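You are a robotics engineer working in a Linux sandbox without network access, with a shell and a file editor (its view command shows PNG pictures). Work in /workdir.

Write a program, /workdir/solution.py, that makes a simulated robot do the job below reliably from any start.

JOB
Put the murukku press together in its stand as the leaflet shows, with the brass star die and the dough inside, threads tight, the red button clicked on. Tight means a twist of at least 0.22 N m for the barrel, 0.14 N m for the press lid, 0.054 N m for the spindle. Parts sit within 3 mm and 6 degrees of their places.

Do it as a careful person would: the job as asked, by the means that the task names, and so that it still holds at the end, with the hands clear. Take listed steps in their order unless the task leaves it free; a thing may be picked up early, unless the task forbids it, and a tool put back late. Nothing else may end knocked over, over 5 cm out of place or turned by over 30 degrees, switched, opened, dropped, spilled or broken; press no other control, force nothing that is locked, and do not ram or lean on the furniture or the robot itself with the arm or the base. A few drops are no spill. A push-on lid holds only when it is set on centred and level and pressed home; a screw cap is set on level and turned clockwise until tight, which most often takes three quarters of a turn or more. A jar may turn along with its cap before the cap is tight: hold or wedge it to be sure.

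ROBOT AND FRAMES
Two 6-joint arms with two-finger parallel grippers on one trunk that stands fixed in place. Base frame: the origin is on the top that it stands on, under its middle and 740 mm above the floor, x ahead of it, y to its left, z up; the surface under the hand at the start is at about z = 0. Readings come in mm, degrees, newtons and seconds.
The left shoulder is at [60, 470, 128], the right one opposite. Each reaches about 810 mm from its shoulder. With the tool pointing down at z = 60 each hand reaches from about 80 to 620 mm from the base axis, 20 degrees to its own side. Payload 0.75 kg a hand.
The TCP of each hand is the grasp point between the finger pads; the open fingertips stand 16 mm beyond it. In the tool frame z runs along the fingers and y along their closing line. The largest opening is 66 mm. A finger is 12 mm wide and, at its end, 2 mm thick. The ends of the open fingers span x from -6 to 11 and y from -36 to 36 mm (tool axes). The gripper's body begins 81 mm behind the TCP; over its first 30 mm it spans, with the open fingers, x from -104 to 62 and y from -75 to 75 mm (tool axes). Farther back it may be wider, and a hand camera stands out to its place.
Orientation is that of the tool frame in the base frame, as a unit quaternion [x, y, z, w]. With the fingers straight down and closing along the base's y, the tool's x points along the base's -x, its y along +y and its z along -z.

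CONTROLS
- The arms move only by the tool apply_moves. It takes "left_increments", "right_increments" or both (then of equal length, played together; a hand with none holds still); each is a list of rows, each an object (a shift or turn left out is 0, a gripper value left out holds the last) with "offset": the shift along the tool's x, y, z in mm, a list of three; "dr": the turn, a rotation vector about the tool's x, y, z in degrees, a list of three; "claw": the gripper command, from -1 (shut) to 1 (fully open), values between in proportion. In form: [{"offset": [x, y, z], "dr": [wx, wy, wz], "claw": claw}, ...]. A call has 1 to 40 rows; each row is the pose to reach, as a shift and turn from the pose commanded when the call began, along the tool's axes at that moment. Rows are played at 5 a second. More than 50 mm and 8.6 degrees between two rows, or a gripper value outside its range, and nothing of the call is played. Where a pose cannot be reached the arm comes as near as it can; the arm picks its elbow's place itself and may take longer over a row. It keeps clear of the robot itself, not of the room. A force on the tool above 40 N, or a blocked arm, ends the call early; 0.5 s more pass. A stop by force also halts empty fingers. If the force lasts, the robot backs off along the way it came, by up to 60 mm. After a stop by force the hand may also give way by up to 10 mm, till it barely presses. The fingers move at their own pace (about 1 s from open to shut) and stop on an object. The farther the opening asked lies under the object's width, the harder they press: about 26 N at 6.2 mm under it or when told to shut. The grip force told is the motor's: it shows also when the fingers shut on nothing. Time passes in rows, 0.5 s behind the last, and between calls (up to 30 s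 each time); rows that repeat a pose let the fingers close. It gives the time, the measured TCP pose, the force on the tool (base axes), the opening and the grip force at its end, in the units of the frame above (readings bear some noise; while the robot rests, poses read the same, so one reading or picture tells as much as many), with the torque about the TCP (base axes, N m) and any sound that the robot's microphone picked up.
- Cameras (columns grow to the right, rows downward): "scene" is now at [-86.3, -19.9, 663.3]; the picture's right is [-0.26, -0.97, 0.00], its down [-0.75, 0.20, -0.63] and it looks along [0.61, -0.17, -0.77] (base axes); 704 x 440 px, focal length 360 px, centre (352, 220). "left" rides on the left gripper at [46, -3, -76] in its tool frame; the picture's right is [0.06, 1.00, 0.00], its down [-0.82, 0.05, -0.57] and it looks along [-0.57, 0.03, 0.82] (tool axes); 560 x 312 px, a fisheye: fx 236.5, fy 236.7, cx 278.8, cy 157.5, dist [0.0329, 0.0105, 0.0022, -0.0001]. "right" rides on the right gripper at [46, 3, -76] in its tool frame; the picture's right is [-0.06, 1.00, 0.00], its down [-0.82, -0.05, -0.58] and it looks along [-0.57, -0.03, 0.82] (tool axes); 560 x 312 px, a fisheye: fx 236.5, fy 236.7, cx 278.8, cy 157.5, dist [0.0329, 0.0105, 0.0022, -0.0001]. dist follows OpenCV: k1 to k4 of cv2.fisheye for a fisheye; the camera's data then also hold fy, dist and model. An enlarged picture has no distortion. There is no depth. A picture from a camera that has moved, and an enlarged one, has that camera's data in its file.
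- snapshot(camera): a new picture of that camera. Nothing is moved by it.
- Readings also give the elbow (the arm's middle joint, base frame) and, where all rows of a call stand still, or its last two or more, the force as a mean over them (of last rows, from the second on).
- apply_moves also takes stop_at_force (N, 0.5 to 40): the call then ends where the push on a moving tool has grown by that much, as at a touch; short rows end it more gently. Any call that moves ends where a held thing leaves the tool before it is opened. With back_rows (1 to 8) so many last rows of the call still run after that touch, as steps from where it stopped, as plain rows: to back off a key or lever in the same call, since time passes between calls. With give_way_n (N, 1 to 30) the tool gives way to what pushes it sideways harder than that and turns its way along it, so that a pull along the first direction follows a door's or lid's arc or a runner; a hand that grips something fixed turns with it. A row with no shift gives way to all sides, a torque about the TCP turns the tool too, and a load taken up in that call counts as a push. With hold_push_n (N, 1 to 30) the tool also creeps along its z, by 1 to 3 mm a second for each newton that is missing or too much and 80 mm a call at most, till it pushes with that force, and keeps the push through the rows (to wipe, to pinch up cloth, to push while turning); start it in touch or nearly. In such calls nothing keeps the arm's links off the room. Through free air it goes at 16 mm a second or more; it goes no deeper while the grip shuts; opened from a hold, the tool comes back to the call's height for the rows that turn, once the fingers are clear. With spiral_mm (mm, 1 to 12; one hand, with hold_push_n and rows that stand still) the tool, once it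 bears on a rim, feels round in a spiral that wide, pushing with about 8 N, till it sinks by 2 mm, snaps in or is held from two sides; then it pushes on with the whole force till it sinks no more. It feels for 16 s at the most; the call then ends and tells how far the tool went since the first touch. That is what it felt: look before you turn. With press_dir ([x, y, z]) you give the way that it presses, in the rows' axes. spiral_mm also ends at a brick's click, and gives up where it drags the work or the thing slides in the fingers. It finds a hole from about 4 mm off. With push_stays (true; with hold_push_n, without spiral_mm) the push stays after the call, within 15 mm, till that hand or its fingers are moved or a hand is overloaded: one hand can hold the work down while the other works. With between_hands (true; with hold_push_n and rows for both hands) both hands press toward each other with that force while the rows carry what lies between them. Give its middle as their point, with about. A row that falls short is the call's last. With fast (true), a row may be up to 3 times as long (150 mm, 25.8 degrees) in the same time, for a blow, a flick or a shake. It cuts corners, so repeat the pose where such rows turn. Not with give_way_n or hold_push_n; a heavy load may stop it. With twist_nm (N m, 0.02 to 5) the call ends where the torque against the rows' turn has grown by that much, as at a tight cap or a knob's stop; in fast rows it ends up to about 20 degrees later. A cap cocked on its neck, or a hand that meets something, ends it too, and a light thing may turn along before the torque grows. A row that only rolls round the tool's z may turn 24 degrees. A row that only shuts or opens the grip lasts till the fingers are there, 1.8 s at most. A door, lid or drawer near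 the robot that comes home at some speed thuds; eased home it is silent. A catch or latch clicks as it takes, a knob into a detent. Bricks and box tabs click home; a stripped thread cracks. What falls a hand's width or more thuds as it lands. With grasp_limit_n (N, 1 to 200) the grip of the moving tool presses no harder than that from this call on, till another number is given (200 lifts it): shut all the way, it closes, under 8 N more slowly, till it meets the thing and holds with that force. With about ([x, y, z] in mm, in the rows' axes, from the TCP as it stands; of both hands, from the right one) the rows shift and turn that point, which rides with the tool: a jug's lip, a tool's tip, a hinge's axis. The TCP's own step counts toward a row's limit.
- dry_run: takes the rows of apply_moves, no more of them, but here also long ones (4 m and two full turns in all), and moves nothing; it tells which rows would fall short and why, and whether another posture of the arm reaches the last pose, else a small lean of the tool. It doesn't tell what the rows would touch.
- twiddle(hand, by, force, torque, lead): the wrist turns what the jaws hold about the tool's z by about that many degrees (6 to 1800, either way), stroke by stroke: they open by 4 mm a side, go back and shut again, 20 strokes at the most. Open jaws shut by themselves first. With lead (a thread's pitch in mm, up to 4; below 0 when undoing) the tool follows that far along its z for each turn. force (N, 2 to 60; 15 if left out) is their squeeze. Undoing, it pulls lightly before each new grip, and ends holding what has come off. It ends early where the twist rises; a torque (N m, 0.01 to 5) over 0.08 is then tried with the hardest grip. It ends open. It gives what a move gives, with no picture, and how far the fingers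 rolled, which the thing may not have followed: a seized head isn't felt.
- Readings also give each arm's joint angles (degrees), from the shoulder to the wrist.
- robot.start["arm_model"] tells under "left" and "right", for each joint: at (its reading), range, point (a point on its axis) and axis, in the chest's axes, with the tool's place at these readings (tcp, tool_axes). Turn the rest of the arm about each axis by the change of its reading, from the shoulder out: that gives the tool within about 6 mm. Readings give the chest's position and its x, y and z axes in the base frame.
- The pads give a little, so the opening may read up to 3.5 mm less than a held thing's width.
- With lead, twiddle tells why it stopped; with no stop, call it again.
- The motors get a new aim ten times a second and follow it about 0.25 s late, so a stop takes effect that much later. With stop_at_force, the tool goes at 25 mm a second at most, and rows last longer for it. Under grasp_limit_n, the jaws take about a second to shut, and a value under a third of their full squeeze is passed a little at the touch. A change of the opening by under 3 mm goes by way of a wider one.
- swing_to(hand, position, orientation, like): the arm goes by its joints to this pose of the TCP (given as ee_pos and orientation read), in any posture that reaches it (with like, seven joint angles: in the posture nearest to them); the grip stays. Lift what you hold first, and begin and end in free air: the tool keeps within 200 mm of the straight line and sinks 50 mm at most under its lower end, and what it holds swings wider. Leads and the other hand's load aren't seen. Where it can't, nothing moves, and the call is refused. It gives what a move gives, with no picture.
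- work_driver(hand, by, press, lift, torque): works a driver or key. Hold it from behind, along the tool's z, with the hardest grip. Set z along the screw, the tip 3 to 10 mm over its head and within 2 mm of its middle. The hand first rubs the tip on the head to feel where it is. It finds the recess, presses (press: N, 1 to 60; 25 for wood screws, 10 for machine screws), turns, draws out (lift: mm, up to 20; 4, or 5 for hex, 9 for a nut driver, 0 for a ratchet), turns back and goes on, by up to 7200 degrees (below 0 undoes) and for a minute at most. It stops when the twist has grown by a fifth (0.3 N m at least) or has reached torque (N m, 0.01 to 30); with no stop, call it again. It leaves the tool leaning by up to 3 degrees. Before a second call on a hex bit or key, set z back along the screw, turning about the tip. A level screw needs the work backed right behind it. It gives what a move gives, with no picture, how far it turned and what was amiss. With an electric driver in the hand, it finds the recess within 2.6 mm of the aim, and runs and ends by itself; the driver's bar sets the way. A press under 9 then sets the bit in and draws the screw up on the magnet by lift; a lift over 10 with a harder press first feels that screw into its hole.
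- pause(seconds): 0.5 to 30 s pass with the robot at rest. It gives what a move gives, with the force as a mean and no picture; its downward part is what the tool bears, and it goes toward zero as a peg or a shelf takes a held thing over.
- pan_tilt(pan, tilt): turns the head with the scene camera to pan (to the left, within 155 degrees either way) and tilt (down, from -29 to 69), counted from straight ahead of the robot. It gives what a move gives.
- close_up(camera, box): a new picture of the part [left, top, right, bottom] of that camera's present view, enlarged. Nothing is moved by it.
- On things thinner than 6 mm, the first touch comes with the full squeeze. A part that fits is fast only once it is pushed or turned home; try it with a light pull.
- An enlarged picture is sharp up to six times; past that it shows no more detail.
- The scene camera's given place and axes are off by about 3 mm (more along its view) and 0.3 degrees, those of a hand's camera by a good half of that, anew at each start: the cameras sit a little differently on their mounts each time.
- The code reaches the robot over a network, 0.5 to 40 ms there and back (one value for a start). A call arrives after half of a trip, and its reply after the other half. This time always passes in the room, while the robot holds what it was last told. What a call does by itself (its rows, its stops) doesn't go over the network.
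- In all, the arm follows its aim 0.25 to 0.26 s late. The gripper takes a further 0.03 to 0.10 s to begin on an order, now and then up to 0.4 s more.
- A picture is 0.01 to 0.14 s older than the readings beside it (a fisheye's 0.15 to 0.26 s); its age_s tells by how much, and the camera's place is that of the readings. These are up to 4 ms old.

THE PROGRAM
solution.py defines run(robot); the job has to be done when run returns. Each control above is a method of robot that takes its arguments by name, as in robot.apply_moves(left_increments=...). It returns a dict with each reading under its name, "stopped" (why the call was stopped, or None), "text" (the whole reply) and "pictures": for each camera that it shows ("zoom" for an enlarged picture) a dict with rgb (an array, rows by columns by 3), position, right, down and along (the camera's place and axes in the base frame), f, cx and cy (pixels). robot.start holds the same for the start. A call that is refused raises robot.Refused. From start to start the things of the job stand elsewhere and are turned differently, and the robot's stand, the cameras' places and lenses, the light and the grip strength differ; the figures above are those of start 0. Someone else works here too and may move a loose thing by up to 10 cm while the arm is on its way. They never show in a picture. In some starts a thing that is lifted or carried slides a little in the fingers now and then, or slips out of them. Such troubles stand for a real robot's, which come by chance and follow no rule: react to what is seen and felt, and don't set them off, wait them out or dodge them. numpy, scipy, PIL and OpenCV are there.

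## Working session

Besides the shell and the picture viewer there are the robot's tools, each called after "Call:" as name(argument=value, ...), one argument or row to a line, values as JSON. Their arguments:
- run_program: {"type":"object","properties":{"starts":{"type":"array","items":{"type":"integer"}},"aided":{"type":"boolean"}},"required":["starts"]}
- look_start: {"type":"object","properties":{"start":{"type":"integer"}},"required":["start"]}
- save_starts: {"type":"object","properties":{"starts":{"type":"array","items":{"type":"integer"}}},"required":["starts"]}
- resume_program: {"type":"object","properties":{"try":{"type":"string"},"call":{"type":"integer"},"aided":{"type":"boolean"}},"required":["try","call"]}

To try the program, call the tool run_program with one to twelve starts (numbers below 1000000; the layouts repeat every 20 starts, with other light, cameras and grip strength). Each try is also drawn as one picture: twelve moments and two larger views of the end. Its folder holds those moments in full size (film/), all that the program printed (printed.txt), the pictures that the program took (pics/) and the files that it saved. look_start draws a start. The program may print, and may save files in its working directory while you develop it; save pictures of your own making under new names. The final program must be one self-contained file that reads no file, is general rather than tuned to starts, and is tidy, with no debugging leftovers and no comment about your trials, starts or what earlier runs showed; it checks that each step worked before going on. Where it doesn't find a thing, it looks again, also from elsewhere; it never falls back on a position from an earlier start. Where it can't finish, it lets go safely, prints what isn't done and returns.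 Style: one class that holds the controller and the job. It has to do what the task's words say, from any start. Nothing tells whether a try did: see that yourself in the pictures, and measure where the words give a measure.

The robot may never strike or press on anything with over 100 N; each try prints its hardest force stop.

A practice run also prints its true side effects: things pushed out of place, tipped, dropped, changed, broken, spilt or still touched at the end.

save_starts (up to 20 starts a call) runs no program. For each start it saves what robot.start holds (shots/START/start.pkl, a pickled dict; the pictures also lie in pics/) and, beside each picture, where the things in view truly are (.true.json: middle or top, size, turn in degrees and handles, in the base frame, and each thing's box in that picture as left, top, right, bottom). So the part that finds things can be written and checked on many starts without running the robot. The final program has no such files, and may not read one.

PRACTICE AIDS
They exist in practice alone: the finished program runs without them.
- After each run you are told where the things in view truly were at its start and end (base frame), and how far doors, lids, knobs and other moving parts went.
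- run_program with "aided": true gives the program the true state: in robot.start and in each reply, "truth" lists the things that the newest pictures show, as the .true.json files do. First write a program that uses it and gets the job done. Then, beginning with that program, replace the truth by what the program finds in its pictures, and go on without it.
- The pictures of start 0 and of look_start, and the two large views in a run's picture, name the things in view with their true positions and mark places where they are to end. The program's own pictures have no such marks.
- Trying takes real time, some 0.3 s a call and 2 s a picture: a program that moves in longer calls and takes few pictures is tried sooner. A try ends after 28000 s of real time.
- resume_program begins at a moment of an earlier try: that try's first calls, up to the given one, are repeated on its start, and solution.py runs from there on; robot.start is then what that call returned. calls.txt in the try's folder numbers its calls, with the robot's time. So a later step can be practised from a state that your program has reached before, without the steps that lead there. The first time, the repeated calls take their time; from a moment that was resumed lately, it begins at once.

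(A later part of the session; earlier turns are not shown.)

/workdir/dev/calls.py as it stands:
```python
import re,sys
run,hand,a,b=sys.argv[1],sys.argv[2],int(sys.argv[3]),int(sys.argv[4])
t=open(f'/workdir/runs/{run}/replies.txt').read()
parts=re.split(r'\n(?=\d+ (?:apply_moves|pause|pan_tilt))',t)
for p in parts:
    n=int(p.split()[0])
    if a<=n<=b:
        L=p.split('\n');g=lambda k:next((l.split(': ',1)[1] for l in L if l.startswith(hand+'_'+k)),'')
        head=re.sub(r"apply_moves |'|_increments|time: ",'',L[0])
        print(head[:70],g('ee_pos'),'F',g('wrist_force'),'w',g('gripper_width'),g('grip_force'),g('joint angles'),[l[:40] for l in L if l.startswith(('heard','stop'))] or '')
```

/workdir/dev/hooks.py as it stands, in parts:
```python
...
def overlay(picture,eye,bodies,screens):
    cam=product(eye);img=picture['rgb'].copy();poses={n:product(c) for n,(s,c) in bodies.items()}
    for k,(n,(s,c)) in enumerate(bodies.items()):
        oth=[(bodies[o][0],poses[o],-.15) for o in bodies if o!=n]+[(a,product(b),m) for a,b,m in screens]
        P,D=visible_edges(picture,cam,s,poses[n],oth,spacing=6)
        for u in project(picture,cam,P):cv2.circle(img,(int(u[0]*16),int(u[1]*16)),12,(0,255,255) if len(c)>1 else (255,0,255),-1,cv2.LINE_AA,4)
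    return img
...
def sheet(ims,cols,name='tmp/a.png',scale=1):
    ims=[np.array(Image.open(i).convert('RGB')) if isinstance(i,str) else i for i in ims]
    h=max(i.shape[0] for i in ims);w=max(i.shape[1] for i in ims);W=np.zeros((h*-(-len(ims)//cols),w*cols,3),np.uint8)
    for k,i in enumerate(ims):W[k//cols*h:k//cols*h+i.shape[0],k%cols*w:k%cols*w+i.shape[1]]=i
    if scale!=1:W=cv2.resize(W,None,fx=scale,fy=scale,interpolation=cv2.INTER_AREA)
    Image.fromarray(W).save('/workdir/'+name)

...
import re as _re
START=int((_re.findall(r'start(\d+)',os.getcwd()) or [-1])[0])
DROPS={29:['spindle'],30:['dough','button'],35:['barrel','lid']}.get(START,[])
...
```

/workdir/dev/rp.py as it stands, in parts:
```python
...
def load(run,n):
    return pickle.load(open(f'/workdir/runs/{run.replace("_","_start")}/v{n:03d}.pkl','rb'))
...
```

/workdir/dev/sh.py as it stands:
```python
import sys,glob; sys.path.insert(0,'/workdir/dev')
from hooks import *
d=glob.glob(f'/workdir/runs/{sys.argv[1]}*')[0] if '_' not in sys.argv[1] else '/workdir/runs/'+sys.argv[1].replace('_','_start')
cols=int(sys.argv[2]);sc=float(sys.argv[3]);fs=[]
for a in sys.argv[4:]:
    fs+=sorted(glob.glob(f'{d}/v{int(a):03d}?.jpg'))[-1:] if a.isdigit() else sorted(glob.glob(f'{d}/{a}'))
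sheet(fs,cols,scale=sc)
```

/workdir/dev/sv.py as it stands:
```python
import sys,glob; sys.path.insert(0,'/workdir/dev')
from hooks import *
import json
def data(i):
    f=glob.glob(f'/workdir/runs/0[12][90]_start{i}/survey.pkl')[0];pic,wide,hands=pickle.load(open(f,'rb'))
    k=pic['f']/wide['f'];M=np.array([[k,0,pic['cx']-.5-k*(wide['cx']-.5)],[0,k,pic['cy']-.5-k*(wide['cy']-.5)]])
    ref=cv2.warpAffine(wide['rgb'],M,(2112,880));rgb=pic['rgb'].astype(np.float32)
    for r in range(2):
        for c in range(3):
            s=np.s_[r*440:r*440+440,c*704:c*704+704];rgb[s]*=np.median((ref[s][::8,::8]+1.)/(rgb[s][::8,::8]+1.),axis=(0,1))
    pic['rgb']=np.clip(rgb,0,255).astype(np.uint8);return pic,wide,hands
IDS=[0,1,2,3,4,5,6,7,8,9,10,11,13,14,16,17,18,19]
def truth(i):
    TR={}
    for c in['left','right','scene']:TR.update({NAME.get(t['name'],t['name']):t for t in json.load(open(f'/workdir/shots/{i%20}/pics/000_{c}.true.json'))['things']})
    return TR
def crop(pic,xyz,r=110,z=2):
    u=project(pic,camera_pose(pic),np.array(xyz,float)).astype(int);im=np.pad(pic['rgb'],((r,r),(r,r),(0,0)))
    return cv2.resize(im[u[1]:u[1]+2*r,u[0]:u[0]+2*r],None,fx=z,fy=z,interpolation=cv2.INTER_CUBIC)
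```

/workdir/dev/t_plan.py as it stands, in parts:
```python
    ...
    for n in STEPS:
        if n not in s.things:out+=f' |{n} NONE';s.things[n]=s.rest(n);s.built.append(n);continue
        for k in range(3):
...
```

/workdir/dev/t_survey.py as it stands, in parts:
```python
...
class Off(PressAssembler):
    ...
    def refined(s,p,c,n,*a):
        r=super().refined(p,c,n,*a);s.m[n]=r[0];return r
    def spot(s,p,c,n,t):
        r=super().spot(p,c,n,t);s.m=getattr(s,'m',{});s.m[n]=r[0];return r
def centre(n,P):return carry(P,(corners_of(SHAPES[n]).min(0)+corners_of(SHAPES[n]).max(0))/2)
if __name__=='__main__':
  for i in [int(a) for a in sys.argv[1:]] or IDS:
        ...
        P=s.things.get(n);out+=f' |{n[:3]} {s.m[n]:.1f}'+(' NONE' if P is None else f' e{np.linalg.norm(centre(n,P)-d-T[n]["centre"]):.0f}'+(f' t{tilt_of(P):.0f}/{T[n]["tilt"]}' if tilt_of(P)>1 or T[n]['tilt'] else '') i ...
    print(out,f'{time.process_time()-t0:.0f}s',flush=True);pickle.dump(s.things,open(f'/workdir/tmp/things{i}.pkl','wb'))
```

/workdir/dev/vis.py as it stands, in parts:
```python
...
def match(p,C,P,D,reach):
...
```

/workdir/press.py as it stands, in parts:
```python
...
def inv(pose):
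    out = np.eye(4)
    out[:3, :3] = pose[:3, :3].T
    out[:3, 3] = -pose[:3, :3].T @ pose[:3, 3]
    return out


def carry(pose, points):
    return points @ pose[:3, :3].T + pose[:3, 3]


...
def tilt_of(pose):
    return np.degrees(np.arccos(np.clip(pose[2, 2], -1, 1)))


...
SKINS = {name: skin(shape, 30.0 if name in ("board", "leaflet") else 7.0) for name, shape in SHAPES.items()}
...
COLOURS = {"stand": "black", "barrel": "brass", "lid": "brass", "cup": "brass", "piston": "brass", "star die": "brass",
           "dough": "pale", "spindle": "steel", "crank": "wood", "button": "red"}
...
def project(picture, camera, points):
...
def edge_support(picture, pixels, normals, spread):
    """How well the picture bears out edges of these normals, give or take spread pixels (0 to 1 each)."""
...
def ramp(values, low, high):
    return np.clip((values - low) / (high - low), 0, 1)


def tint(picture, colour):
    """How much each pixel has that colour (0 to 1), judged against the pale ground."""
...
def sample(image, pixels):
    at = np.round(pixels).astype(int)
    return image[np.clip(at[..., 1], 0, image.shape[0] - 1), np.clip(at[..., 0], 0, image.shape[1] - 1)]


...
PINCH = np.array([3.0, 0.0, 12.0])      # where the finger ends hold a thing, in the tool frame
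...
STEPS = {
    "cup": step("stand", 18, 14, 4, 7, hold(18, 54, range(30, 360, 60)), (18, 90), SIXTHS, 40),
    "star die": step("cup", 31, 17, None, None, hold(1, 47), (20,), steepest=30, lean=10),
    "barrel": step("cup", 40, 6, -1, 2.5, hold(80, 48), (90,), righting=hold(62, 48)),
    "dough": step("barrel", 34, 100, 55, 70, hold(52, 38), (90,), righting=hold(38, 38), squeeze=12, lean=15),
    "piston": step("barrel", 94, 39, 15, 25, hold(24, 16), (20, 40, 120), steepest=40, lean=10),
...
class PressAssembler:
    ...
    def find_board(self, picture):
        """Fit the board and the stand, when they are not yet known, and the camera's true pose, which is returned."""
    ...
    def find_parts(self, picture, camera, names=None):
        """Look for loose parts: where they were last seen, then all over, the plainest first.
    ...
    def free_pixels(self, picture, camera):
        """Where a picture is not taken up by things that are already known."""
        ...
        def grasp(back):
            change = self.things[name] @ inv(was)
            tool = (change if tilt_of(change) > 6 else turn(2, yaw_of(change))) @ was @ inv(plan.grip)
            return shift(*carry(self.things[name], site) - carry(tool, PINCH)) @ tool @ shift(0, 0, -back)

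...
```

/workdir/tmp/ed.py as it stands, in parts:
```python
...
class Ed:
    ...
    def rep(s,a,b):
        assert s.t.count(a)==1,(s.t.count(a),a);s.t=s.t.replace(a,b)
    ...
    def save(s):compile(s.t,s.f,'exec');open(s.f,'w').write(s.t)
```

```bash
cd /workdir && python3 dev/calls.py 024_start29 left 300 310 | cut -c1-220; python3 dev/sh.py 024_29 3 0.7 62 63 64; cp tmp/a.png tmp/b.png;  python3 dev/sh.py 024_30 3 0.7 v095a.jpg v097a.jpg 98 v101a.jpg 102 v110a.jpg; cat > tmp/t2.py <<'E'
import sys; sys.path.insert(0,'/workdir/dev')
from t_survey import *
ims=[]
for f in ['runs/024_start30/v001s.pkl','runs/024_start30/v093s.pkl','runs/024_start30/v099s.pkl']:
    p=pickle.load(open(f,'rb'));s=Off();cam=s.find_board(p)
    n='spindle';P=s.things.pop(n);u=project(p,cam,P[None,:3,3])[0].astype(int)
    sl=np.s_[u[1]-130:u[1]+30,u[0]-80:u[0]+80]
    o=overlay(p,[cam],{n:(SHAPES[n],[P,np.eye(4)])},[])
    ims+=[cv2.resize(a[sl],None,fx=2.4,fy=2.4,interpolation=cv2.INTER_CUBIC) for a in (p['rgb'],o,np.dstack([(tint(p,COLOURS[n])*255).astype(np.uint8)]*3))]
    print(s.refined(p,cam,n,P,s.free_pixels(p,cam))[0],s.spot(p,cam,n,(0,))[0])
sheet(ims,3,'tmp/c.png',0.8)
E
python3 tmp/t2.py
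```

```text
300 pause {seconds: 0.5} 419.4 [348.8, -64.7, 95.9] F [0.1, -0.8, 3.6] w 37.7 0.1 [62.6, 42.3, 0.0, 52.5, -3.1, 66.9, 14.7] 
301 pause {seconds: 0.5} 420.5 [348.8, -64.6, 95.5] F [-0.3, -0.3, 2.0] w 37.7 0.1 [62.6, 42.3, 0.0, 52.5, -3.1, 66.9, 14.7] 
304 {left: 3} 423.4 [353.9, -66.9, 50.9] F [0.6, -3.7, 2.4] w 37.7 0.2 [62.1, 46.1, 0.0, 53.8, -2.7, 63.0, 14.7] 
305 pause {seconds: 0.5} 424.4 [353.6, -66.4, 49.0] F [-0.8, 1.0, 1.6] w 37.7 0.0 [62.1, 46.1, 0.0, 54.1, -2.7, 62.8, 14.7] 
306 pause {seconds: 0.5} 425.4 [353.7, -66.3, 48.8] F [-0.7, 1.3, 2.0] w 37.7 0.1 [62.1, 46.1, 0.0, 54.1, -2.7, 62.8, 14.7] 
308 {left: 2} 427.1 [360.3, -72.9, 37.6] F [-6.8, 12.5, 6.1] w 38.7 2.4 [61.7, 48.6, 0.0, 51.9, -2.4, 61.8, 14.4] 
309 pause {seconds: 0.5} 428.1 [360.8, -73.4, 37.6] F [-6.8, 10.9, 6.8] w 38.7 2.9 [61.7, 48.6, 0.0, 51.9, -2.3, 61.6, 14.3] 
310 pause {seconds: 0.5} 429.1 [361.3, -73.5, 37.5] F [-7.0, 11.1, 4.2] w 38.7 2.5 [61.7, 48.6, 0.0, 51.8, -2.3, 61.6, 14.3] 
0.5098622063868539 0.5286223483440631
0.4858341485519853 0.5199610633350037
0.49511493268150614 0.514449885798053
```

View /workdir/tmp/b.png

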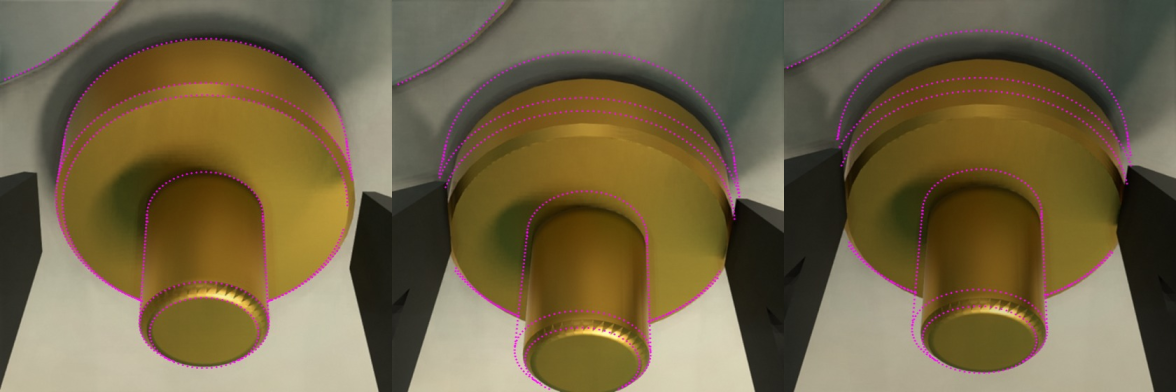

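View /workdir/tmp/a.png

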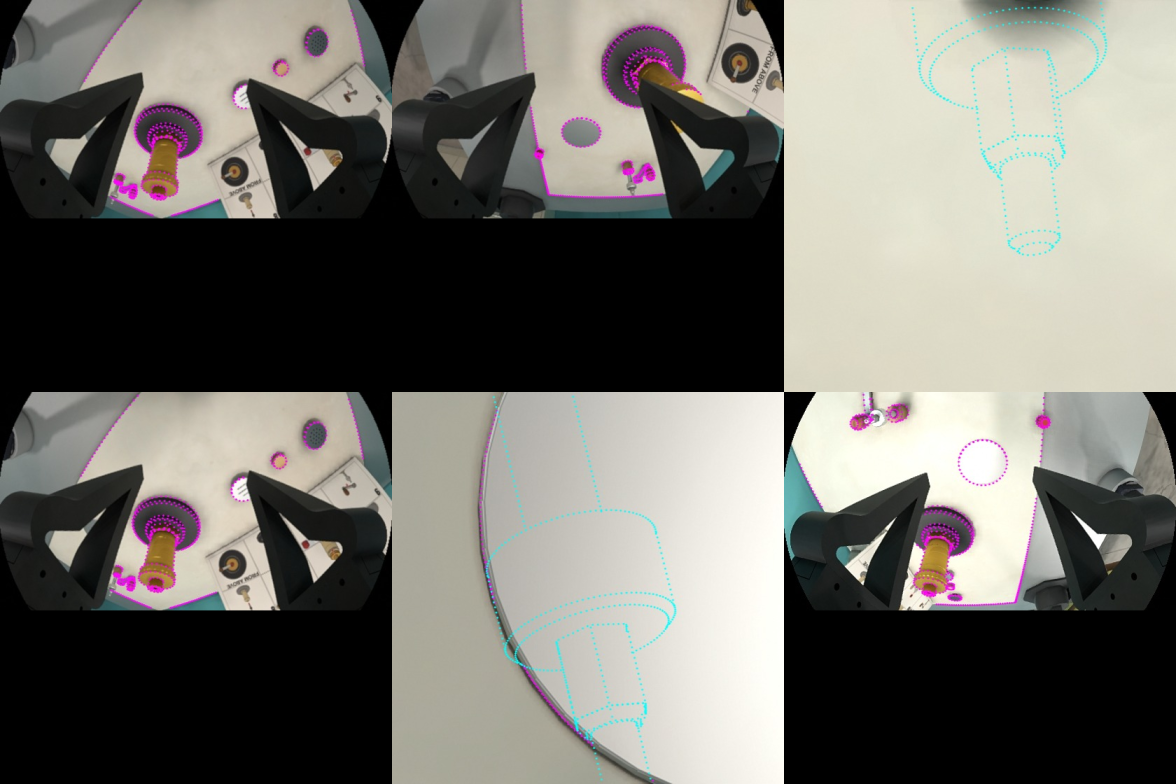

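View /workdir/tmp/c.png

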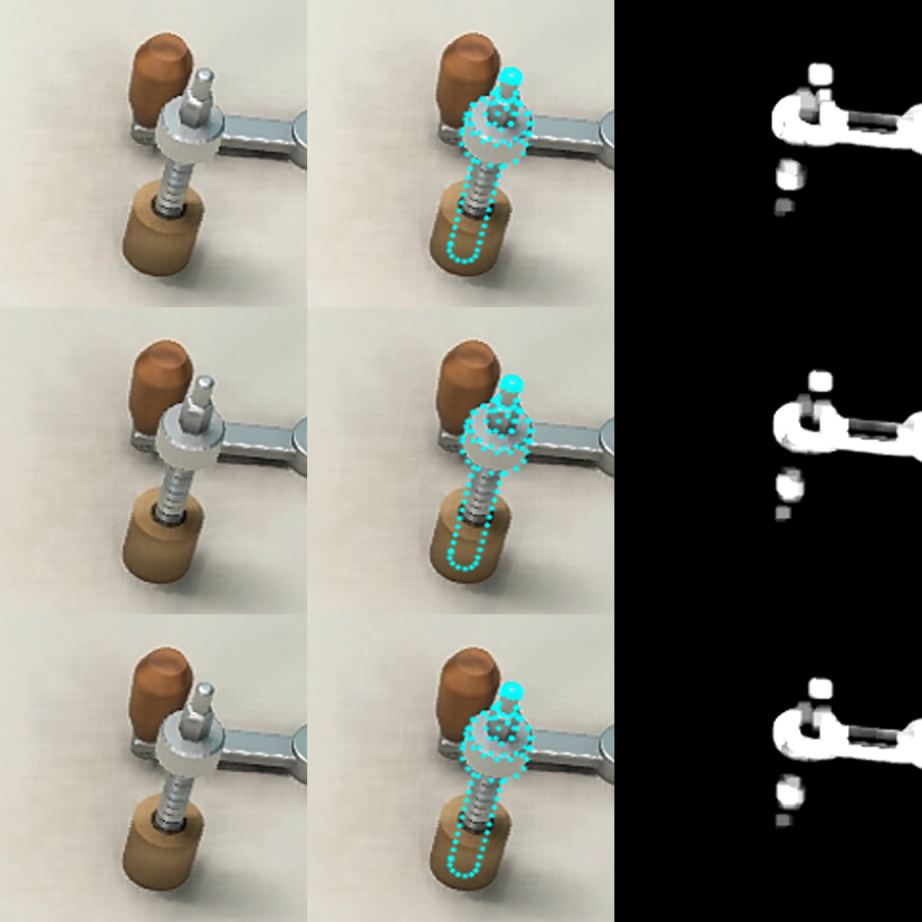

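```bash
cd /workdir && python3 dev/calls.py 024_start29 left 320 334 | cut -c1-200; grep -E "PLAN piston|took.*piston" runs/024_start29/log.txt | cut -c1-200; python3 - <<'E'
import sys; sys.path.insert(0,'/workdir/dev')
from hooks import *
for v in (61,62,63,64,65,66,67):
    pics,eye,bodies,screens=pickle.load(open(f'runs/024_start29/v{v:03d}.pkl','rb'))
    T=screens[1][1];P=bodies['piston'];print(v,'pinch',carry(T,PINCH)-P[:3,3],'tilt',180-tilt_of(T),'cam',eye[:3,3],inv(T)[:3]@eye[:,3], 'read cam',pics[-1]['position'])
E
```

```text
320 pause {seconds: 0.5} 440.3 [345.9, -59.6, 94.8] F [3.7, -5.9, 2.0] w 38.0 0.1 [62.4, 40.1, 0.0, 56.8, -2.5, 64.0, 14.6] 
323 {left: 3} 443.2 [358.2, -72.2, 69.2] F [-7.1, 12.9, -0.2] w 38.0 0.0 [62.0, 45.6, 0.0, 51.7, -2.9, 63.7, 14.9] 
324 pause {seconds: 0.5} 444.2 [358.5, -72.6, 69.7] F [-6.3, 11.5, -1.6] w 38.0 0.0 [62.0, 45.6, 0.0, 51.5, -2.9, 63.7, 14.9] 
325 pause {seconds: 0.5} 445.2 [359.2, -72.3, 69.6] F [-6.3, 10.6, -0.3] w 38.0 0.1 [61.9, 45.6, 0.0, 51.5, -2.7, 63.8, 14.9] 
326 pause {seconds: 0.5} 446.2 [359.3, -72.2, 69.5] F [-6.6, 12.5, -0.6] w 38.0 0.0 [61.9, 45.7, 0.0, 51.4, -2.7, 63.9, 14.9] 
328 {left: 4} 448.2 [364.9, -78.4, 45.3] F [-6.8, 11.6, 0.0] w 38.0 0.0 [61.6, 48.8, 0.0, 50.3, -2.5, 61.6, 14.6] 
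329 pause {seconds: 0.5} 449.3 [365.5, -78.7, 45.1] F [-7.8, 12.8, -0.8] w 38.0 0.0 [61.6, 49.0, 0.0, 50.0, -2.5, 61.7, 14.6] 
330 pause {seconds: 0.5} 450.3 [365.7, -78.8, 45.1] F [-3.5, 5.7, 0.4] w 38.0 0.1 [61.6, 49.0, 0.0, 50.0, -2.5, 61.6, 14.6] 
332 {left: 1, grasp_limit_n: 200} 452.1 [366.5, -79.5, 45.1] F [-1.2, 0.6, 2.3] w 14.9 30.0 [61.6, 49.0, 0.0, 50.0, -2.5, 61.3, 14.6] 
333 {left: 3} 453.3 [364.9, -77.9, 73.6] F [0.6, -1.0, -6.7] w 14.9 29.9 [61.6, 48.1, 0.0, 45.9, -2.3, 67.1, 13.9] 
334 {left: 24} 458.8 [394.9, 85.7, 204.7] F [7.0, -8.2, 1.9] w 14.9 30.1 [47.5, 16.1, 0.0, 75.5, 3.9, 68.1, -1.9] 
c296 t396 v60 PLAN piston direct 2.89 left [49. 18. 77.  0. 65. -1.] pitch 20
c318 t437 v64 PLAN piston direct 2.89 left [49. 18. 77.  0. 65. -1.] pitch 20
c333 t453 v67 took F[0.6, -1.0, -6.7] Mz0.06 w14.9 [365.4 -85.0 40.7] tilt -0.0,-0.6 yaw -0  piston:T[361.0, -83.0] z[40.0, 73.0] y0 t1
61 pinch [-12.8   9.5  74.9] tilt 19.984432210432487 cam [302.9 -21.7 155.6] [ 45.5  -2.3 -76.2] read cam [303.  -13.8 151.7]
62 pinch [-8.7  8.2 28.1] tilt 18.425193472710703 cam [308.3 -24.5 110.7] [ 45.5  -2.3 -76.2] read cam [308.7 -16.4 107.3]
63 pinch [-0.1  0.9 12.7] tilt 18.855998963940408 cam [316.9 -31.   94.9] [ 45.5  -2.3 -76.2] read cam [315.9 -22.9  94.4]
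64 pinch [-1.3  1.9 12.4] tilt 18.84314773184991 cam [315.5 -30.2  94.6] [ 45.5  -2.3 -76.2] read cam [313.9 -21.8  94.3]
65 pinch [-18.8  19.1  74.2] tilt 20.53237540011 cam [300.6 -15.4 154.4] [ 45.5  -2.3 -76.2] read cam [300.3  -7.8 150.6]
66 pinch [-5.7  6.5 48.9] tilt 20.438093542124193 cam [313.1 -28.8 129.2] [ 45.5  -2.3 -76.2] read cam [312.8 -20.7 125.5]
67 pinch [ 0.2 -0.5 24.1] tilt 20.678990889843647 cam [319.1 -35.2 104.2] [ 45.5  -2.3 -76.2] read cam [319.1 -27.1 100.6]
```

```bash
cd /workdir && python3 dev/calls.py 024_start29 left 290 300 | cut -c1-200; grep -E "^(298|299|304|308) " runs/024_start29/calls.txt | cut -c1-900; grep -A22 -E "^(298|304) " runs/024_start29/replies.txt | grep -vE "right_|chest" | cut -c1-300
```

```text
290 pause {seconds: 0.5} 391.7 [288.4, 477.8, 237.1] F [-0.3, -0.7, 0.5] w 63.8 0.1 [-5.9, -31.1, 0.0, 117.7, 4.5, 84.0, -4.6] 
292 {right: 1} 394.1 [288.4, 477.8, 237.1] F [0.6, -0.1, -0.3] w 63.8 0.1 [-5.9, -31.1, 0.0, 117.7, 4.5, 84.0, -4.6] 
293 {right: 4} 395.4 [288.4, 477.8, 237.1] F [0.9, -0.3, 0.0] w 63.8 0.1 [-5.9, -31.1, 0.0, 117.7, 4.5, 84.0, -4.6] 
294 pause {seconds: 0.5} 396.4 [288.4, 477.9, 237.1] F [0.6, 0.1, 0.3] w 63.8 0.1 [-5.9, -31.1, 0.0, 117.7, 4.5, 84.0, -4.6] 
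297 {right: 38} 407.6 [288.4, 477.9, 237.1] F [-0.2, -0.9, 1.1] w 63.8 0.0 [-5.9, -31.2, 0.0, 117.7, 4.5, 84.0, -4.6] 
298 {left: 22} 413.3 [437.7, 255.9, 243.4] F [-5.7, 4.2, -3.9] w 37.7 0.0 [29.2, 5.6, 0.0, 81.2, 0.6, 79.9, 5.0] 
299 {left: 23} 418.4 [349.1, -65.1, 96.4] F [0.7, -1.4, 2.7] w 37.7 0.0 [62.6, 42.2, 0.0, 52.4, -3.1, 66.9, 14.7] 
300 pause {seconds: 0.5} 419.4 [348.8, -64.7, 95.9] F [0.1, -0.8, 3.6] w 37.7 0.1 [62.6, 42.3, 0.0, 52.5, -3.1, 66.9, 14.7] 
298 413.3 s apply_moves
299 418.4 s apply_moves
304 423.4 s apply_moves
308 427.1 s apply_moves
298 apply_moves {'left_increments': 22} time: 413.3
left_ee_pos: [437.7, 255.9, 243.4]
left_orientation: [0.208, 0.971, -0.039, 0.11]
left_wrist_force: [-5.7, 4.2, -3.9]
left_torque: [0.05, 0.11, -0.12]
left_gripper_width: 37.7
left_grip_force: 0.0
left_joint angles: [29.2, 5.6, 0.0, 81.2, 0.6, 79.9, 5.0]
left_elbow: [137.7, 430.0, 419.3]
left joints allow a turn about the tool's z of: [180.0, -170.0]
head pan, tilt: [0.0, 56.9]
299 apply_moves {'left_increments': 23} time: 418.4
left_ee_pos: [349.1, -65.1, 96.4]
--
304 apply_moves {'left_increments': 3} time: 423.4
left_ee_pos: [353.9, -66.9, 50.9]
left_orientation: [0.404, 0.902, -0.076, 0.131]
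left_wrist_force: [0.6, -3.7, 2.4]
left_torque: [0.08, 0.05, -0.03]
left_gripper_width: 37.7
left_grip_force: 0.2
left_joint angles: [62.1, 46.1, 0.0, 53.8, -2.7, 63.0, 14.7]
left_elbow: [182.6, 243.6, 293.9]
left joints allow a turn about the tool's z of: [190.0, -160.0]
head pan, tilt: [0.0, 56.9]
305 pause {'seconds': 0.5} time: 424.4
left_ee_pos: [353.6, -66.4, 49.0]
```

```bash
cd /workdir && cat > tmp/legs.py <<'E'
import sys,glob,re; sys.path.insert(0,'/workdir/dev')
from hooks import *
import collections
D=collections.defaultdict(list)
for f in sorted(glob.glob('runs/024*/looks.txt')):
    d=f[:-9];prev=None;k=0
    for l in open(f):
        m=re.match(r'v(\d+) c\d+ (.) (\w+(?: die)?) dH',l)
        if not m or 'held' in l or m[3] not in STEPS:prev=None;continue
        n=m[3];k=k+1 if prev==n else 0;prev=n
        if k>2:continue
        pics,eye,bodies,screens=pickle.load(open(f'{d}v{int(m[1]):03d}.pkl','rb'))
        if n not in bodies or len(screens)<2:continue
        P=bodies[n];T=screens[1][1]
        if np.linalg.norm((P-bodies['stand'])[:2,3])<20 or tilt_of(P)>3:continue
        site=carry(inv(T),(P@STEPS[n].grasp.site)[:3,3])-PINCH
        b=carry(inv(T)@P,SKINS[n]);b=b-site;depth=PINCH[2]-b[np.abs(b[:,0]-PINCH[0])<25,2].min()
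        e=site-[0,0,(depth+45,depth+14,0)[k]]
        D[k].append((np.linalg.norm(e),e,n,d[9:-1]+'v'+m[1]))
for k,v in D.items():
    v.sort(key=lambda a:-a[0]);print(k,len(v),np.percentile([a[0] for a in v],[50,75,90]))
    for a in v[:9]:print('   ',*a[1:])
E
python3 tmp/legs.py
```

```text
0 92 [ 8.2 13.5 65.4]
    [13.8 70.5  0.3] crank start35v111
    [ 13.6  65.  -23.1] crank start35v118
    [ 26.  -60.4 -21.5] crank start30v144
    [ 22.5  60.3 -25.1] crank start39v114
    [ 24.1  58.8 -25.9] crank start26v105
    [ 64. -19. -13.] crank start29v131
    [ 42.1 -49.3  19.6] crank start45v106
    [ 42.3 -47.1  23.3] crank start51v95
    [22.2 62.6 -0.4] crank start39v108
1 94 [ 5.9 11.5 53.5]
    [ 64.4  25.8 169.4] crank start30v145
    [ 43.6 -49.3  23.8] crank start51v96
    [65.8 11.2 19.8] crank start32v97
    [51.9 41.  20. ] crank start37v96
    [ 23.6 -62.9  -7.4] crank start30v137
    [ 41.5 -49.   19.7] crank start45v107
    [27.  61.  -2.7] crank start26v100
    [21.8 61.3 -3.6] crank start39v109
    [13.4 61.7 -1.6] crank start35v112
2 94 [ 3.8 10.6 33.2]
    [24.4 60.5 13.8] crank start26v101
    [51.4 41.   8. ] crank start37v97
    [ 43.7 -48.1  11.4] crank start51v97
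    [23.4 59.8 14.9] crank start39v110
    [14.  61.1 19.2] crank start35v113
    [64.  10.3  7.8] crank start32v98
    [ 41.5 -50.    6.4] crank start45v108
    [ 60.3 -23.5  -8.1] crank start29v125
    [ 21.9 -60.9   7.5] crank start30v138
```

```bash
cd /workdir && sed -i "s/if n not in bodies or/if n=='crank' or n not in bodies or/" tmp/legs.py && python3 tmp/legs.py; grep -E "^v(136|137|138|144|145|146|147|148) " runs/024_start30/looks.txt | cut -c1-200
```

```text
0 74 [ 6.8  9.2 12.9]
    [ -5.2  -7.6 -16.3] cup start32v4
    [ -3.1  -0.9 -16.7] cup start40v4
    [-9.2 -9.9 -9.5] cup start45v4
    [ -5.1 -10.8  -9.3] cup start37v4
    [ -9.3   0.1 -10.2] spindle start30v111
    [-10.9   1.8  -7.6] cup start29v4
    [ -8.    0.5 -10.2] dough start45v48
    [-7.1  5.9 -9.1] piston start35v56
    [ -0.4   3.1 -12.3] cup start30v4
1 76 [ 4.6  7.4 10.6]
    [ 2.8  1.6 33.3] barrel start26v21
    [ 2.8 -1.2 32.6] barrel start30v21
    [-5.2 -0.9 25.2] dough start29v49
    [-15.3  -3.2 -12.7] spindle start30v112
    [ -9.8   1.3 -16. ] piston start29v62
    [-6.8  0.9 -9.6] lid start30v69
    [-6.9 -0.7 -8.1] lid start32v59
    [ -1.2  -1.2 -10.5] cup start37v5
    [-8.6  0.8 -5.9] spindle start35v88
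2 76 [3.2 4.8 7.9]
    [ 0.2  0.5 33.3] barrel start26v22
    [ 0.3 -0.3 32.8] barrel start30v22
    [-3.   2.  28.3] dough start29v50
    [-14.6  -2.6 -10.8] spindle start30v113
    [ -4.5  -0.1 -11.7] cup start37v6
    [ -4.2  -0.6 -10.5] piston start29v63
    [-7.1  2.  -6.7] cup start30v6
    [-3.1 -0.  -7.2] cup start32v6
    [-2.3 -0.2 -7.5] cup start40v6
v136 c708 r crank dH [-0.2 -0.5 -0.4] 0.2d crank:0.87/823 rest 0.89 [468.9 -234.8 11.9] tilt 0.1,0.4 yaw 82 T[467.0, -204.0] z[12.0, 59.0] y81 t0 calm1:0.2
v137 c711 r crank dH [-0.1  0.1 -0.1] 0.1d crank:0.90/655 rest 0.97 [468.9 -234.8 11.9] tilt 0.1,0.4 yaw 82 T[467.0, -204.0] z[12.0, 59.0] y81 t0 calm1:0.2
v138 c715 r crank dH [ 0.1 -0.1 -0.4] 0.1d crank:0.87/618 rest 0.94 [468.9 -234.8 11.9] tilt 0.1,0.4 yaw 82 T[467.0, -204.0] z[12.0, 59.0] y81 t0 calm2:1.1
v144 c743 r crank dH [0.3 0.  1. ] 0.1d crank:0.83/877 rest 0.89 [269.0 29.6 12.1] tilt -0.9,1.5 yaw 160 T[235.0, 41.0] z[12.0, 59.0] y160 t0 calm2:1.4
v145 c749 l crank dH [0.5 0.2 0.8] 0.2d crank:0.81/622 rest 0.98 [270.1 31.2 13.5] tilt -1.8,0.0 yaw 160 T[235.0, 41.0] z[12.0, 59.0] y160 t0 calm1:0.2
v146 c752 l crank dH [-1.1 -0.7  1.1] 0.7d crank:0.85/911 rest 0.97 [270.1 31.2 13.5] tilt -1.8,0.0 yaw 160 T[235.0, 41.0] z[12.0, 59.0] y160 t0 calm1:0.2
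v147 c756 l crank dH [ 0.8 -0.3  1.6] 0.4d crank:0.76/982 rest 0.99 [270.1 31.2 13.5] tilt -1.8,0.0 yaw 160 T[235.0, 41.0] z[12.0, 59.0] y160 t0 calm2:1.2
v148 c763 l spindle dH [ 1.3 -0.2  1.4] 0.4d spindle:0.00/0 crank:0.81/453 rest 0.87 held [252.7 61.8 227.9] tilt 0.9,1.5 yaw 160 T[219.0, 72.0] z[227.0, 275.0] y160 t1 calm2:1.5
```

```bash
cd /workdir && cat > dev/t_all.py <<'E'
"""survey on all first overviews: prints only what is off"""
from t_survey import *
import re
def sets():
    for i in IDS:yield f'old{i}',i,(lambda i=i:data(i)[0])
    for f in sorted(glob.glob('/workdir/runs/0[2-9]*/v001s.pkl')):
        i=int(re.findall(r'start(\d+)',f)[0]);yield f.split('/')[3][1:].replace('start',''),i,(lambda f=f:pickle.load(open(f,'rb')))
if __name__=='__main__':
  part,of=int(sys.argv[1]),int(sys.argv[2]);only=[int(a) for a in sys.argv[3:]]
  for k,(tag,i,get) in enumerate(s for s in sets() if not only or s[1]%20 in only):
    if k%of!=part:continue
    t0=time.process_time();s=Off();p=get();T=truth(i)
    cam=s.find_board(p);s.find_parts(p,cam);d=centre('stand',s.things['stand'])-T['stand']['centre']
    out=f'{tag} L{i%20}'
    for n in STEPS:
        P=s.things.get(n)
        if P is None:out+=f' |{n} NONE';continue
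        if n not in T:continue
        e=np.linalg.norm(centre(n,P)-d-T[n]["centre"]);bad=e>9 or abs(tilt_of(P)-T[n]['tilt'])>7
        if bad or T[n]['tilt']>2 or s.m[n]<.6 and n!='spindle':out+=f' |{"BAD "*bool(bad)}{n} {s.m[n]:.2f} e{e:.0f} t{tilt_of(P):.0f}/{T[n]["tilt"]}'
    print(out,f'{time.process_time()-t0:.0f}s',flush=True)
E
cd dev; (python3 t_all.py 0 2 > ../tmp/all0.txt & python3 t_all.py 1 2 > ../tmp/all1.txt; wait); cat ../tmp/all0.txt ../tmp/all1.txt | sort -k2,2V
```

```text
(no output)
```

```bash
cd /workdir; (python3 dev/t_all.py 0 2 > tmp/all0.txt & python3 dev/t_all.py 1 2 > tmp/all1.txt; wait); cat tmp/all0.txt tmp/all1.txt | sort -k2,2V; ls dev/log.txt dev/looks.txt
```

```text
22_0 L0 |BAD piston 0.45 e5 t18/0 |crank 0.46 e8 t93/87 17s
23_20 L0 |star die 0.46 e1 t0/0 |BAD piston 0.35 e4 t21/0 |crank 0.32 e8 t90/87 13s
24_40 L0 |BAD piston 0.34 e6 t30/0 |crank 0.41 e6 t92/87 37s
old0 L0 |BAD piston 0.45 e9 t39/0 |crank 0.46 e6 t93/87 15s
22_1 L1 |cup 0.75 e1 t18/18 14s
23_21 L1 |cup 0.74 e2 t18/18 13s
old1 L1 |cup 0.75 e1 t18/18 13s
22_2 L2 |cup 0.52 e0 t0/0 |piston 0.85 e1 t27/31 23s
old2 L2 |cup 0.54 e0 t0/0 |piston 0.84 e1 t27/31 27s
23_23 L3 |cup 0.92 e1 t0/4 9s
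old3 L3 |cup 0.93 e1 t0/4 |piston 0.52 e1 t0/0 9s
22_4 L4 |button NONE 5s
old4 L4 |button NONE 9s
21_5 L5 14s
23_25 L5 8s
24_45 L5 |cup 0.57 e1 t0/0 12s
old5 L5 |cup 0.60 e1 t0/0 13s
24_26 L6 |piston 0.49 e0 t0/0 |lid 0.47 e0 t0/0 11s
old6 L6 10s
23_27 L7 |cup NONE |BAD button 0.74 e1 t0/11 11s
old7 L7 |cup 0.57 e1 t0/0 |BAD button 0.76 e1 t0/11 14s
22_8 L8 |star die 0.57 e2 t0/0 6s
23_28 L8 5s
old8 L8 |star die 0.55 e2 t0/0 7s
24_29 L9 6s
old9 L9 7s
24_30 L10 7s
old10 L10 9s
22_11 L11 |barrel 0.45 e1 t91/90 8s
23_31 L11 |barrel 0.45 e2 t90/90 7s
24_51 L11 |barrel 0.50 e3 t91/90 8s
old11 L11 |barrel 0.46 e2 t91/90 7s
24_32 L12 9s
21_13 L13 |piston 0.85 e4 t39/40 10s
23_33 L13 |piston 0.82 e7 t39/40 9s
old13 L13 |piston 0.83 e6 t40/40 11s
22_14 L14 |piston 0.77 e6 t42/42 |crank 0.52 e1 t0/0 10s
23_34 L14 |piston 0.82 e4 t42/42 |crank 0.49 e3 t0/0 10s
old14 L14 |piston 0.82 e6 t42/42 |crank 0.49 e1 t0/0 10s
24_35 L15 5s
22_16 L16 10s
23_36 L16 6s
old16 L16 9s
21_17 L17 11s
24_37 L17 15s
old17 L17 11s
22_18 L18 |lid 0.96 e1 t24/25 6s
old18 L18 |lid 0.95 e1 t24/25 9s
24_39 L19 |cup 0.58 e0 t0/0 11s
old19 L19 15s
dev/log.txt
dev/looks.txt
```

```bash
cd /workdir; rm -f dev/log.txt dev/looks.txt; cat tmp/ed.py; cp press.py dev/press_v5.py; cat > tmp/e1.py <<'E'
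import sys; sys.path.insert(0,'/workdir/tmp')
from ed import Ed
e=Ed()
e.rep('''    def mean(values, places, otherwise):
        weight = sample(free, places + moves[:, None]) * 0.8 + 0.2
        return ((values - otherwise) * (weight > 0.5)).sum(1) / weight.sum(1) + otherwise

    colour = tint(picture, COLOURS[name])
    edges = mean(edge_support(picture, pixels + moves[:, None], normals, 3), pixels, 0.0)
    fill = mean(sample(colour, inner + moves[:, None]), inner, 0.0)
    spill = mean(sample(colour, halo + moves[:, None]), halo, 0.0)
    return edges * fill * (1 - 0.7 * spill) / 0.6
''','''    pixels, inner, halo = (places + moves[:, None] for places in (pixels, inner, halo))

    def mean(values, counted):
        return (values * counted).sum(1) / (0.8 * counted + 0.2).sum(1)

    colour = tint(picture, COLOURS[name])
    telling = np.maximum(sample(colour, inner), 1 - sample(tint(picture, "glare"), inner))
    edges = mean(edge_support(picture, pixels, normals, 3), sample(free, pixels))
    fill = mean(sample(colour, inner), sample(free, inner) * telling)
    spill = mean(sample(colour, halo), sample(free, halo))
    return edges * fill * (1 - 0.7 * spill) / 0.6
''')
e.rep('''            "red": ramp(warm - rich, 0.25, 0.45),
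''','''            "red": ramp(warm - rich, 0.25, 0.45),
            "glare": glare,
''')
e.rep('''    Only the free pixels count.
''','''    Only the free pixels count, and for the colour only those without glare.
''')
e.save()
E
python3 tmp/e1.py; cat > tmp/t3.py <<'E'
import sys; sys.path.insert(0,'/workdir/dev')
from t_survey import *
class O2(Off):
    def refined(s,p,c,n,pose,free):
        r=super().refined(p,c,n,pose,free)
        if n=='piston':print('   ',round(tilt_of(pose)),'->',fmt(r[1]),round(tilt_of(r[1])),'merit %.2f'%r[0],STATE['met'][n])
        return r
for f in ['runs/024_start40/v001s.pkl','runs/024_start40/v057s.pkl','runs/023_start33/v001s.pkl','runs/022_start2/v001s.pkl']:
    p=pickle.load(open(f,'rb'));s=O2();cam=s.find_board(p);print(f)
    for t in (0,20,40,120):s.spot(p,cam,'piston',(t,))
E
python3 tmp/t3.py
```

```text
import re
class Ed:
    def __init__(s,f='/workdir/press.py'):s.f=f;s.t=open(f).read()
    def rep(s,a,b):
        assert s.t.count(a)==1,(s.t.count(a),a);s.t=s.t.replace(a,b)
    def block(s,name,new):
        """replace a method"""
        m=re.search(r'^    (@staticmethod\n    )?def '+name+r'\(.*?(?=^    def |^    @staticmethod|^    # ----|^\S)',s.t,re.S|re.M);assert m,name
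        tail='\n\n' if s.t[m.end()]!=' ' else '\n'
        s.t=s.t[:m.start()]+(new.strip('\n')+'\n'+tail if new else '')+s.t[m.end():]
    def save(s):compile(s.t,s.f,'exec');open(s.f,'w').write(s.t)
runs/024_start40/v001s.pkl
    0 -> [196.7 -65.3 11.5] tilt 0.0,-0.0 yaw 1 0 merit 0.58 (np.float64(0.7688442211055276), 199)
    0 -> [332.1 -217.0 11.6] tilt 0.0,-0.0 yaw 1 0 merit 0.14 (np.float64(0.2891566265060241), 166)
    0 -> [414.4 241.4 23.6] tilt -0.0,-0.0 yaw -0 0 merit 0.11 (np.float64(0.25477707006369427), 157)
    0 -> [295.9 31.2 11.6] tilt -0.0,-0.0 yaw -0 0 merit 0.13 (np.float64(0.34806629834254144), 181)
    20 -> [199.9 -65.9 7.8] tilt -16.8,3.4 yaw -98 17 merit 0.47 (np.float64(0.6387434554973822), 191)
    20 -> [198.7 -65.6 10.8] tilt -18.9,4.2 yaw -122 20 merit 0.48 (np.float64(0.6649484536082474), 194)
    20 -> [196.6 -65.6 10.7] tilt 3.6,1.1 yaw 115 4 merit 0.62 (np.float64(0.7878787878787878), 198)
    20 -> [196.0 -65.2 11.6] tilt 3.8,-0.6 yaw 81 4 merit 0.61 (np.float64(0.8102564102564103), 195)
    40 -> [199.4 -65.8 11.2] tilt -28.4,4.3 yaw -101 30 merit 0.45 (np.float64(0.5958549222797928), 193)
    40 -> [200.9 -64.5 10.2] tilt -37.0,-9.5 yaw -78 42 merit 0.36 (np.float64(0.5353535353535354), 198)
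    40 -> [197.9 -66.3 15.6] tilt -30.3,11.4 yaw -118 34 merit 0.34 (np.float64(0.4873096446700508), 197)
    40 -> [200.8 -63.8 9.3] tilt -32.3,-19.3 yaw -60 41 merit 0.31 (np.float64(0.5656565656565656), 198)
    120 -> [410.0 240.3 34.4] tilt 45.2,20.1 yaw 127 120 merit 0.28 (np.float64(0.4722222222222222), 72)
    120 -> [409.5 240.0 34.6] tilt 41.2,27.1 yaw 118 121 merit 0.23 (np.float64(0.4027777777777778), 72)
    120 -> [279.5 34.7 38.8] tilt 39.9,-24.3 yaw 60 125 merit 0.24 (np.float64(0.47191011235955055), 89)
    120 -> [280.9 31.3 36.1] tilt 41.0,-1.2 yaw 96 134 merit 0.28 (np.float64(0.5662650602409639), 83)
runs/024_start40/v057s.pkl
    0 -> [191.4 -65.8 11.5] tilt 0.0,-0.0 yaw -0 0 merit 0.48 (np.float64(0.5477386934673367), 199)
    0 -> [331.2 -217.0 11.5] tilt 0.0,-0.0 yaw 1 0 merit 0.16 (np.float64(0.3333333333333333), 165)
    0 -> [507.2 27.0 11.5] tilt -0.0,0.0 yaw -0 0 merit 0.21 (np.float64(0.4864864864864865), 148)
    20 -> [193.2 -65.9 12.8] tilt -26.6,2.5 yaw -79 28 merit 0.55 (np.float64(0.6358974358974359), 195)
    20 -> [192.9 -66.0 13.4] tilt -25.9,4.5 yaw -102 27 merit 0.60 (np.float64(0.689119170984456), 193)
    20 -> [186.6 -67.3 16.5] tilt -4.4,12.9 yaw -165 14 merit 0.36 (np.float64(0.485), 200)
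    20 -> [190.9 -64.0 14.1] tilt -6.3,-19.0 yaw -18 20 merit 0.45 (np.float64(0.6060606060606061), 198)
    40 -> [196.3 -66.1 8.7] tilt -38.3,-0.3 yaw -96 42 merit 0.75 (np.float64(0.751269035532995), 197)
    40 -> [196.1 -66.0 9.0] tilt -38.3,-0.4 yaw -85 42 merit 0.76 (np.float64(0.7777777777777778), 198)
    40 -> [192.5 -66.8 15.1] tilt -28.1,13.2 yaw -119 33 merit 0.47 (np.float64(0.5858585858585859), 198)
    40 -> [193.3 -64.2 15.0] tilt -35.7,-17.1 yaw -61 44 merit 0.37 (np.float64(0.5), 200)
    120 -> [185.4 -65.3 23.5] tilt 45.2,-0.5 yaw 97 128 merit 0.92 (np.float64(0.8255813953488372), 86)
    120 -> [185.1 -65.4 24.4] tilt 44.9,2.0 yaw 89 128 merit 0.95 (np.float64(0.8390804597701149), 87)
    120 -> [183.3 -62.7 28.1] tilt 43.0,-21.7 yaw 62 123 merit 0.69 (np.float64(0.7282608695652174), 92)
    120 -> [178.5 -66.3 34.9] tilt 41.9,22.1 yaw 117 124 merit 0.45 (np.float64(0.51), 100)
runs/023_start33/v001s.pkl
    0 -> [142.7 -235.2 11.5] tilt 0.0,-0.0 yaw -5 0 merit 0.41 (np.float64(0.47643979057591623), 191)
    0 -> [145.0 60.9 11.5] tilt 0.0,-0.0 yaw 0 0 merit 0.10 (np.float64(0.2413793103448276), 203)
    0 -> [318.0 262.3 11.5] tilt -0.0,-0.0 yaw -0 0 merit 0.10 (np.float64(0.2621951219512195), 164)
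    0 -> [183.6 -132.3 11.6] tilt -0.0,-0.0 yaw 0 0 merit 0.12 (np.float64(0.3520408163265306), 196)
    20 -> [143.7 -236.4 12.9] tilt -17.6,17.8 yaw -145 26 merit 0.52 (np.float64(0.6342857142857142), 175)
    20 -> [144.2 -236.5 12.2] tilt -21.3,16.4 yaw -121 28 merit 0.57 (np.float64(0.6524064171122995), 187)
    20 -> [143.4 -236.2 13.0] tilt -14.3,17.8 yaw -158 24 merit 0.49 (np.float64(0.6223404255319149), 188)
    20 -> [145.7 -237.5 8.7] tilt -23.7,14.1 yaw -97 29 merit 0.55 (np.float64(0.6310160427807486), 187)
    40 -> [147.9 -237.8 5.9] tilt -35.9,1.1 yaw -99 39 merit 0.82 (np.float64(0.8306878306878307), 189)
    40 -> [146.8 -236.2 9.5] tilt -36.5,-1.5 yaw -84 40 merit 0.74 (np.float64(0.7801047120418848), 191)
    40 -> [143.4 -236.2 15.3] tilt -21.3,23.5 yaw -143 34 merit 0.52 (np.float64(0.6020942408376964), 191)
    40 -> [144.6 -236.8 12.7] tilt -25.2,18.8 yaw -124 33 merit 0.46 (np.float64(0.5502645502645502), 189)
    120 -> [136.4 -230.8 25.3] tilt 42.2,-23.2 yaw 62 123 merit 0.59 (np.float64(0.627906976744186), 86)
    120 -> [138.9 -229.0 25.5] tilt 16.4,-45.5 yaw 22 122 merit 0.53 (np.float64(0.5681818181818182), 88)
    120 -> [136.0 -232.6 26.4] tilt 43.5,-2.0 yaw 92 131 merit 0.80 (np.float64(0.7613636363636364), 88)
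    120 -> [136.4 -229.5 26.2] tilt 35.3,-34.4 yaw 46 121 merit 0.53 (np.float64(0.5930232558139535), 86)
runs/022_start2/v001s.pkl
    0 -> [186.9 -7.6 11.6] tilt -0.0,-0.0 yaw 6 0 merit 0.37 (np.float64(0.41), 200)
    0 -> [201.7 -167.2 11.5] tilt 0.0,-0.0 yaw -2 0 merit 0.12 (np.float64(0.29015544041450775), 193)
    0 -> [321.2 377.4 11.5] tilt -0.0,-0.0 yaw -0 0 merit 0.11 (np.float64(0.2645161290322581), 155)
    0 -> [214.9 110.0 11.6] tilt -0.0,0.0 yaw 1 0 merit 0.12 (np.float64(0.29533678756476683), 193)
    20 -> [192.4 -7.7 9.8] tilt -26.2,0.4 yaw -99 27 merit 0.85 (np.float64(0.7794871794871795), 195)
    20 -> [192.7 -7.7 9.5] tilt -26.7,-0.3 yaw -85 28 merit 0.81 (np.float64(0.75), 196)
    20 -> [191.9 -7.8 11.1] tilt -26.6,1.9 yaw -118 28 merit 0.83 (np.float64(0.7857142857142857), 196)
    20 -> [191.9 -7.6 11.1] tilt -26.2,-0.3 yaw -62 27 merit 0.84 (np.float64(0.7846153846153846), 195)
    40 -> [193.2 -7.7 9.1] tilt -29.3,0.3 yaw -94 31 merit 0.83 (np.float64(0.7538461538461538), 195)
    40 -> [193.2 -7.6 9.0] tilt -29.0,-0.8 yaw -86 30 merit 0.93 (np.float64(0.8477157360406091), 197)
    40 -> [191.3 -10.1 12.7] tilt -24.3,29.0 yaw -140 41 merit 0.41 (np.float64(0.5353535353535354), 198)
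    40 -> [191.7 -5.1 12.7] tilt -27.0,-28.7 yaw -42 43 merit 0.42 (np.float64(0.5412371134020618), 194)
    120 -> [181.4 -8.4 26.9] tilt 47.4,9.1 yaw 100 123 merit 0.63 (np.float64(0.6451612903225806), 93)
    120 -> [182.9 -9.8 26.5] tilt 37.9,23.8 yaw 116 129 merit 0.59 (np.float64(0.5869565217391305), 92)
    120 -> [181.4 -6.9 27.5] tilt 47.0,-8.2 yaw 74 124 merit 0.55 (np.float64(0.5806451612903226), 93)
    120 -> [182.9 -5.3 26.2] tilt 39.3,-22.5 yaw 61 128 merit 0.58 (np.float64(0.5824175824175825), 91)
```

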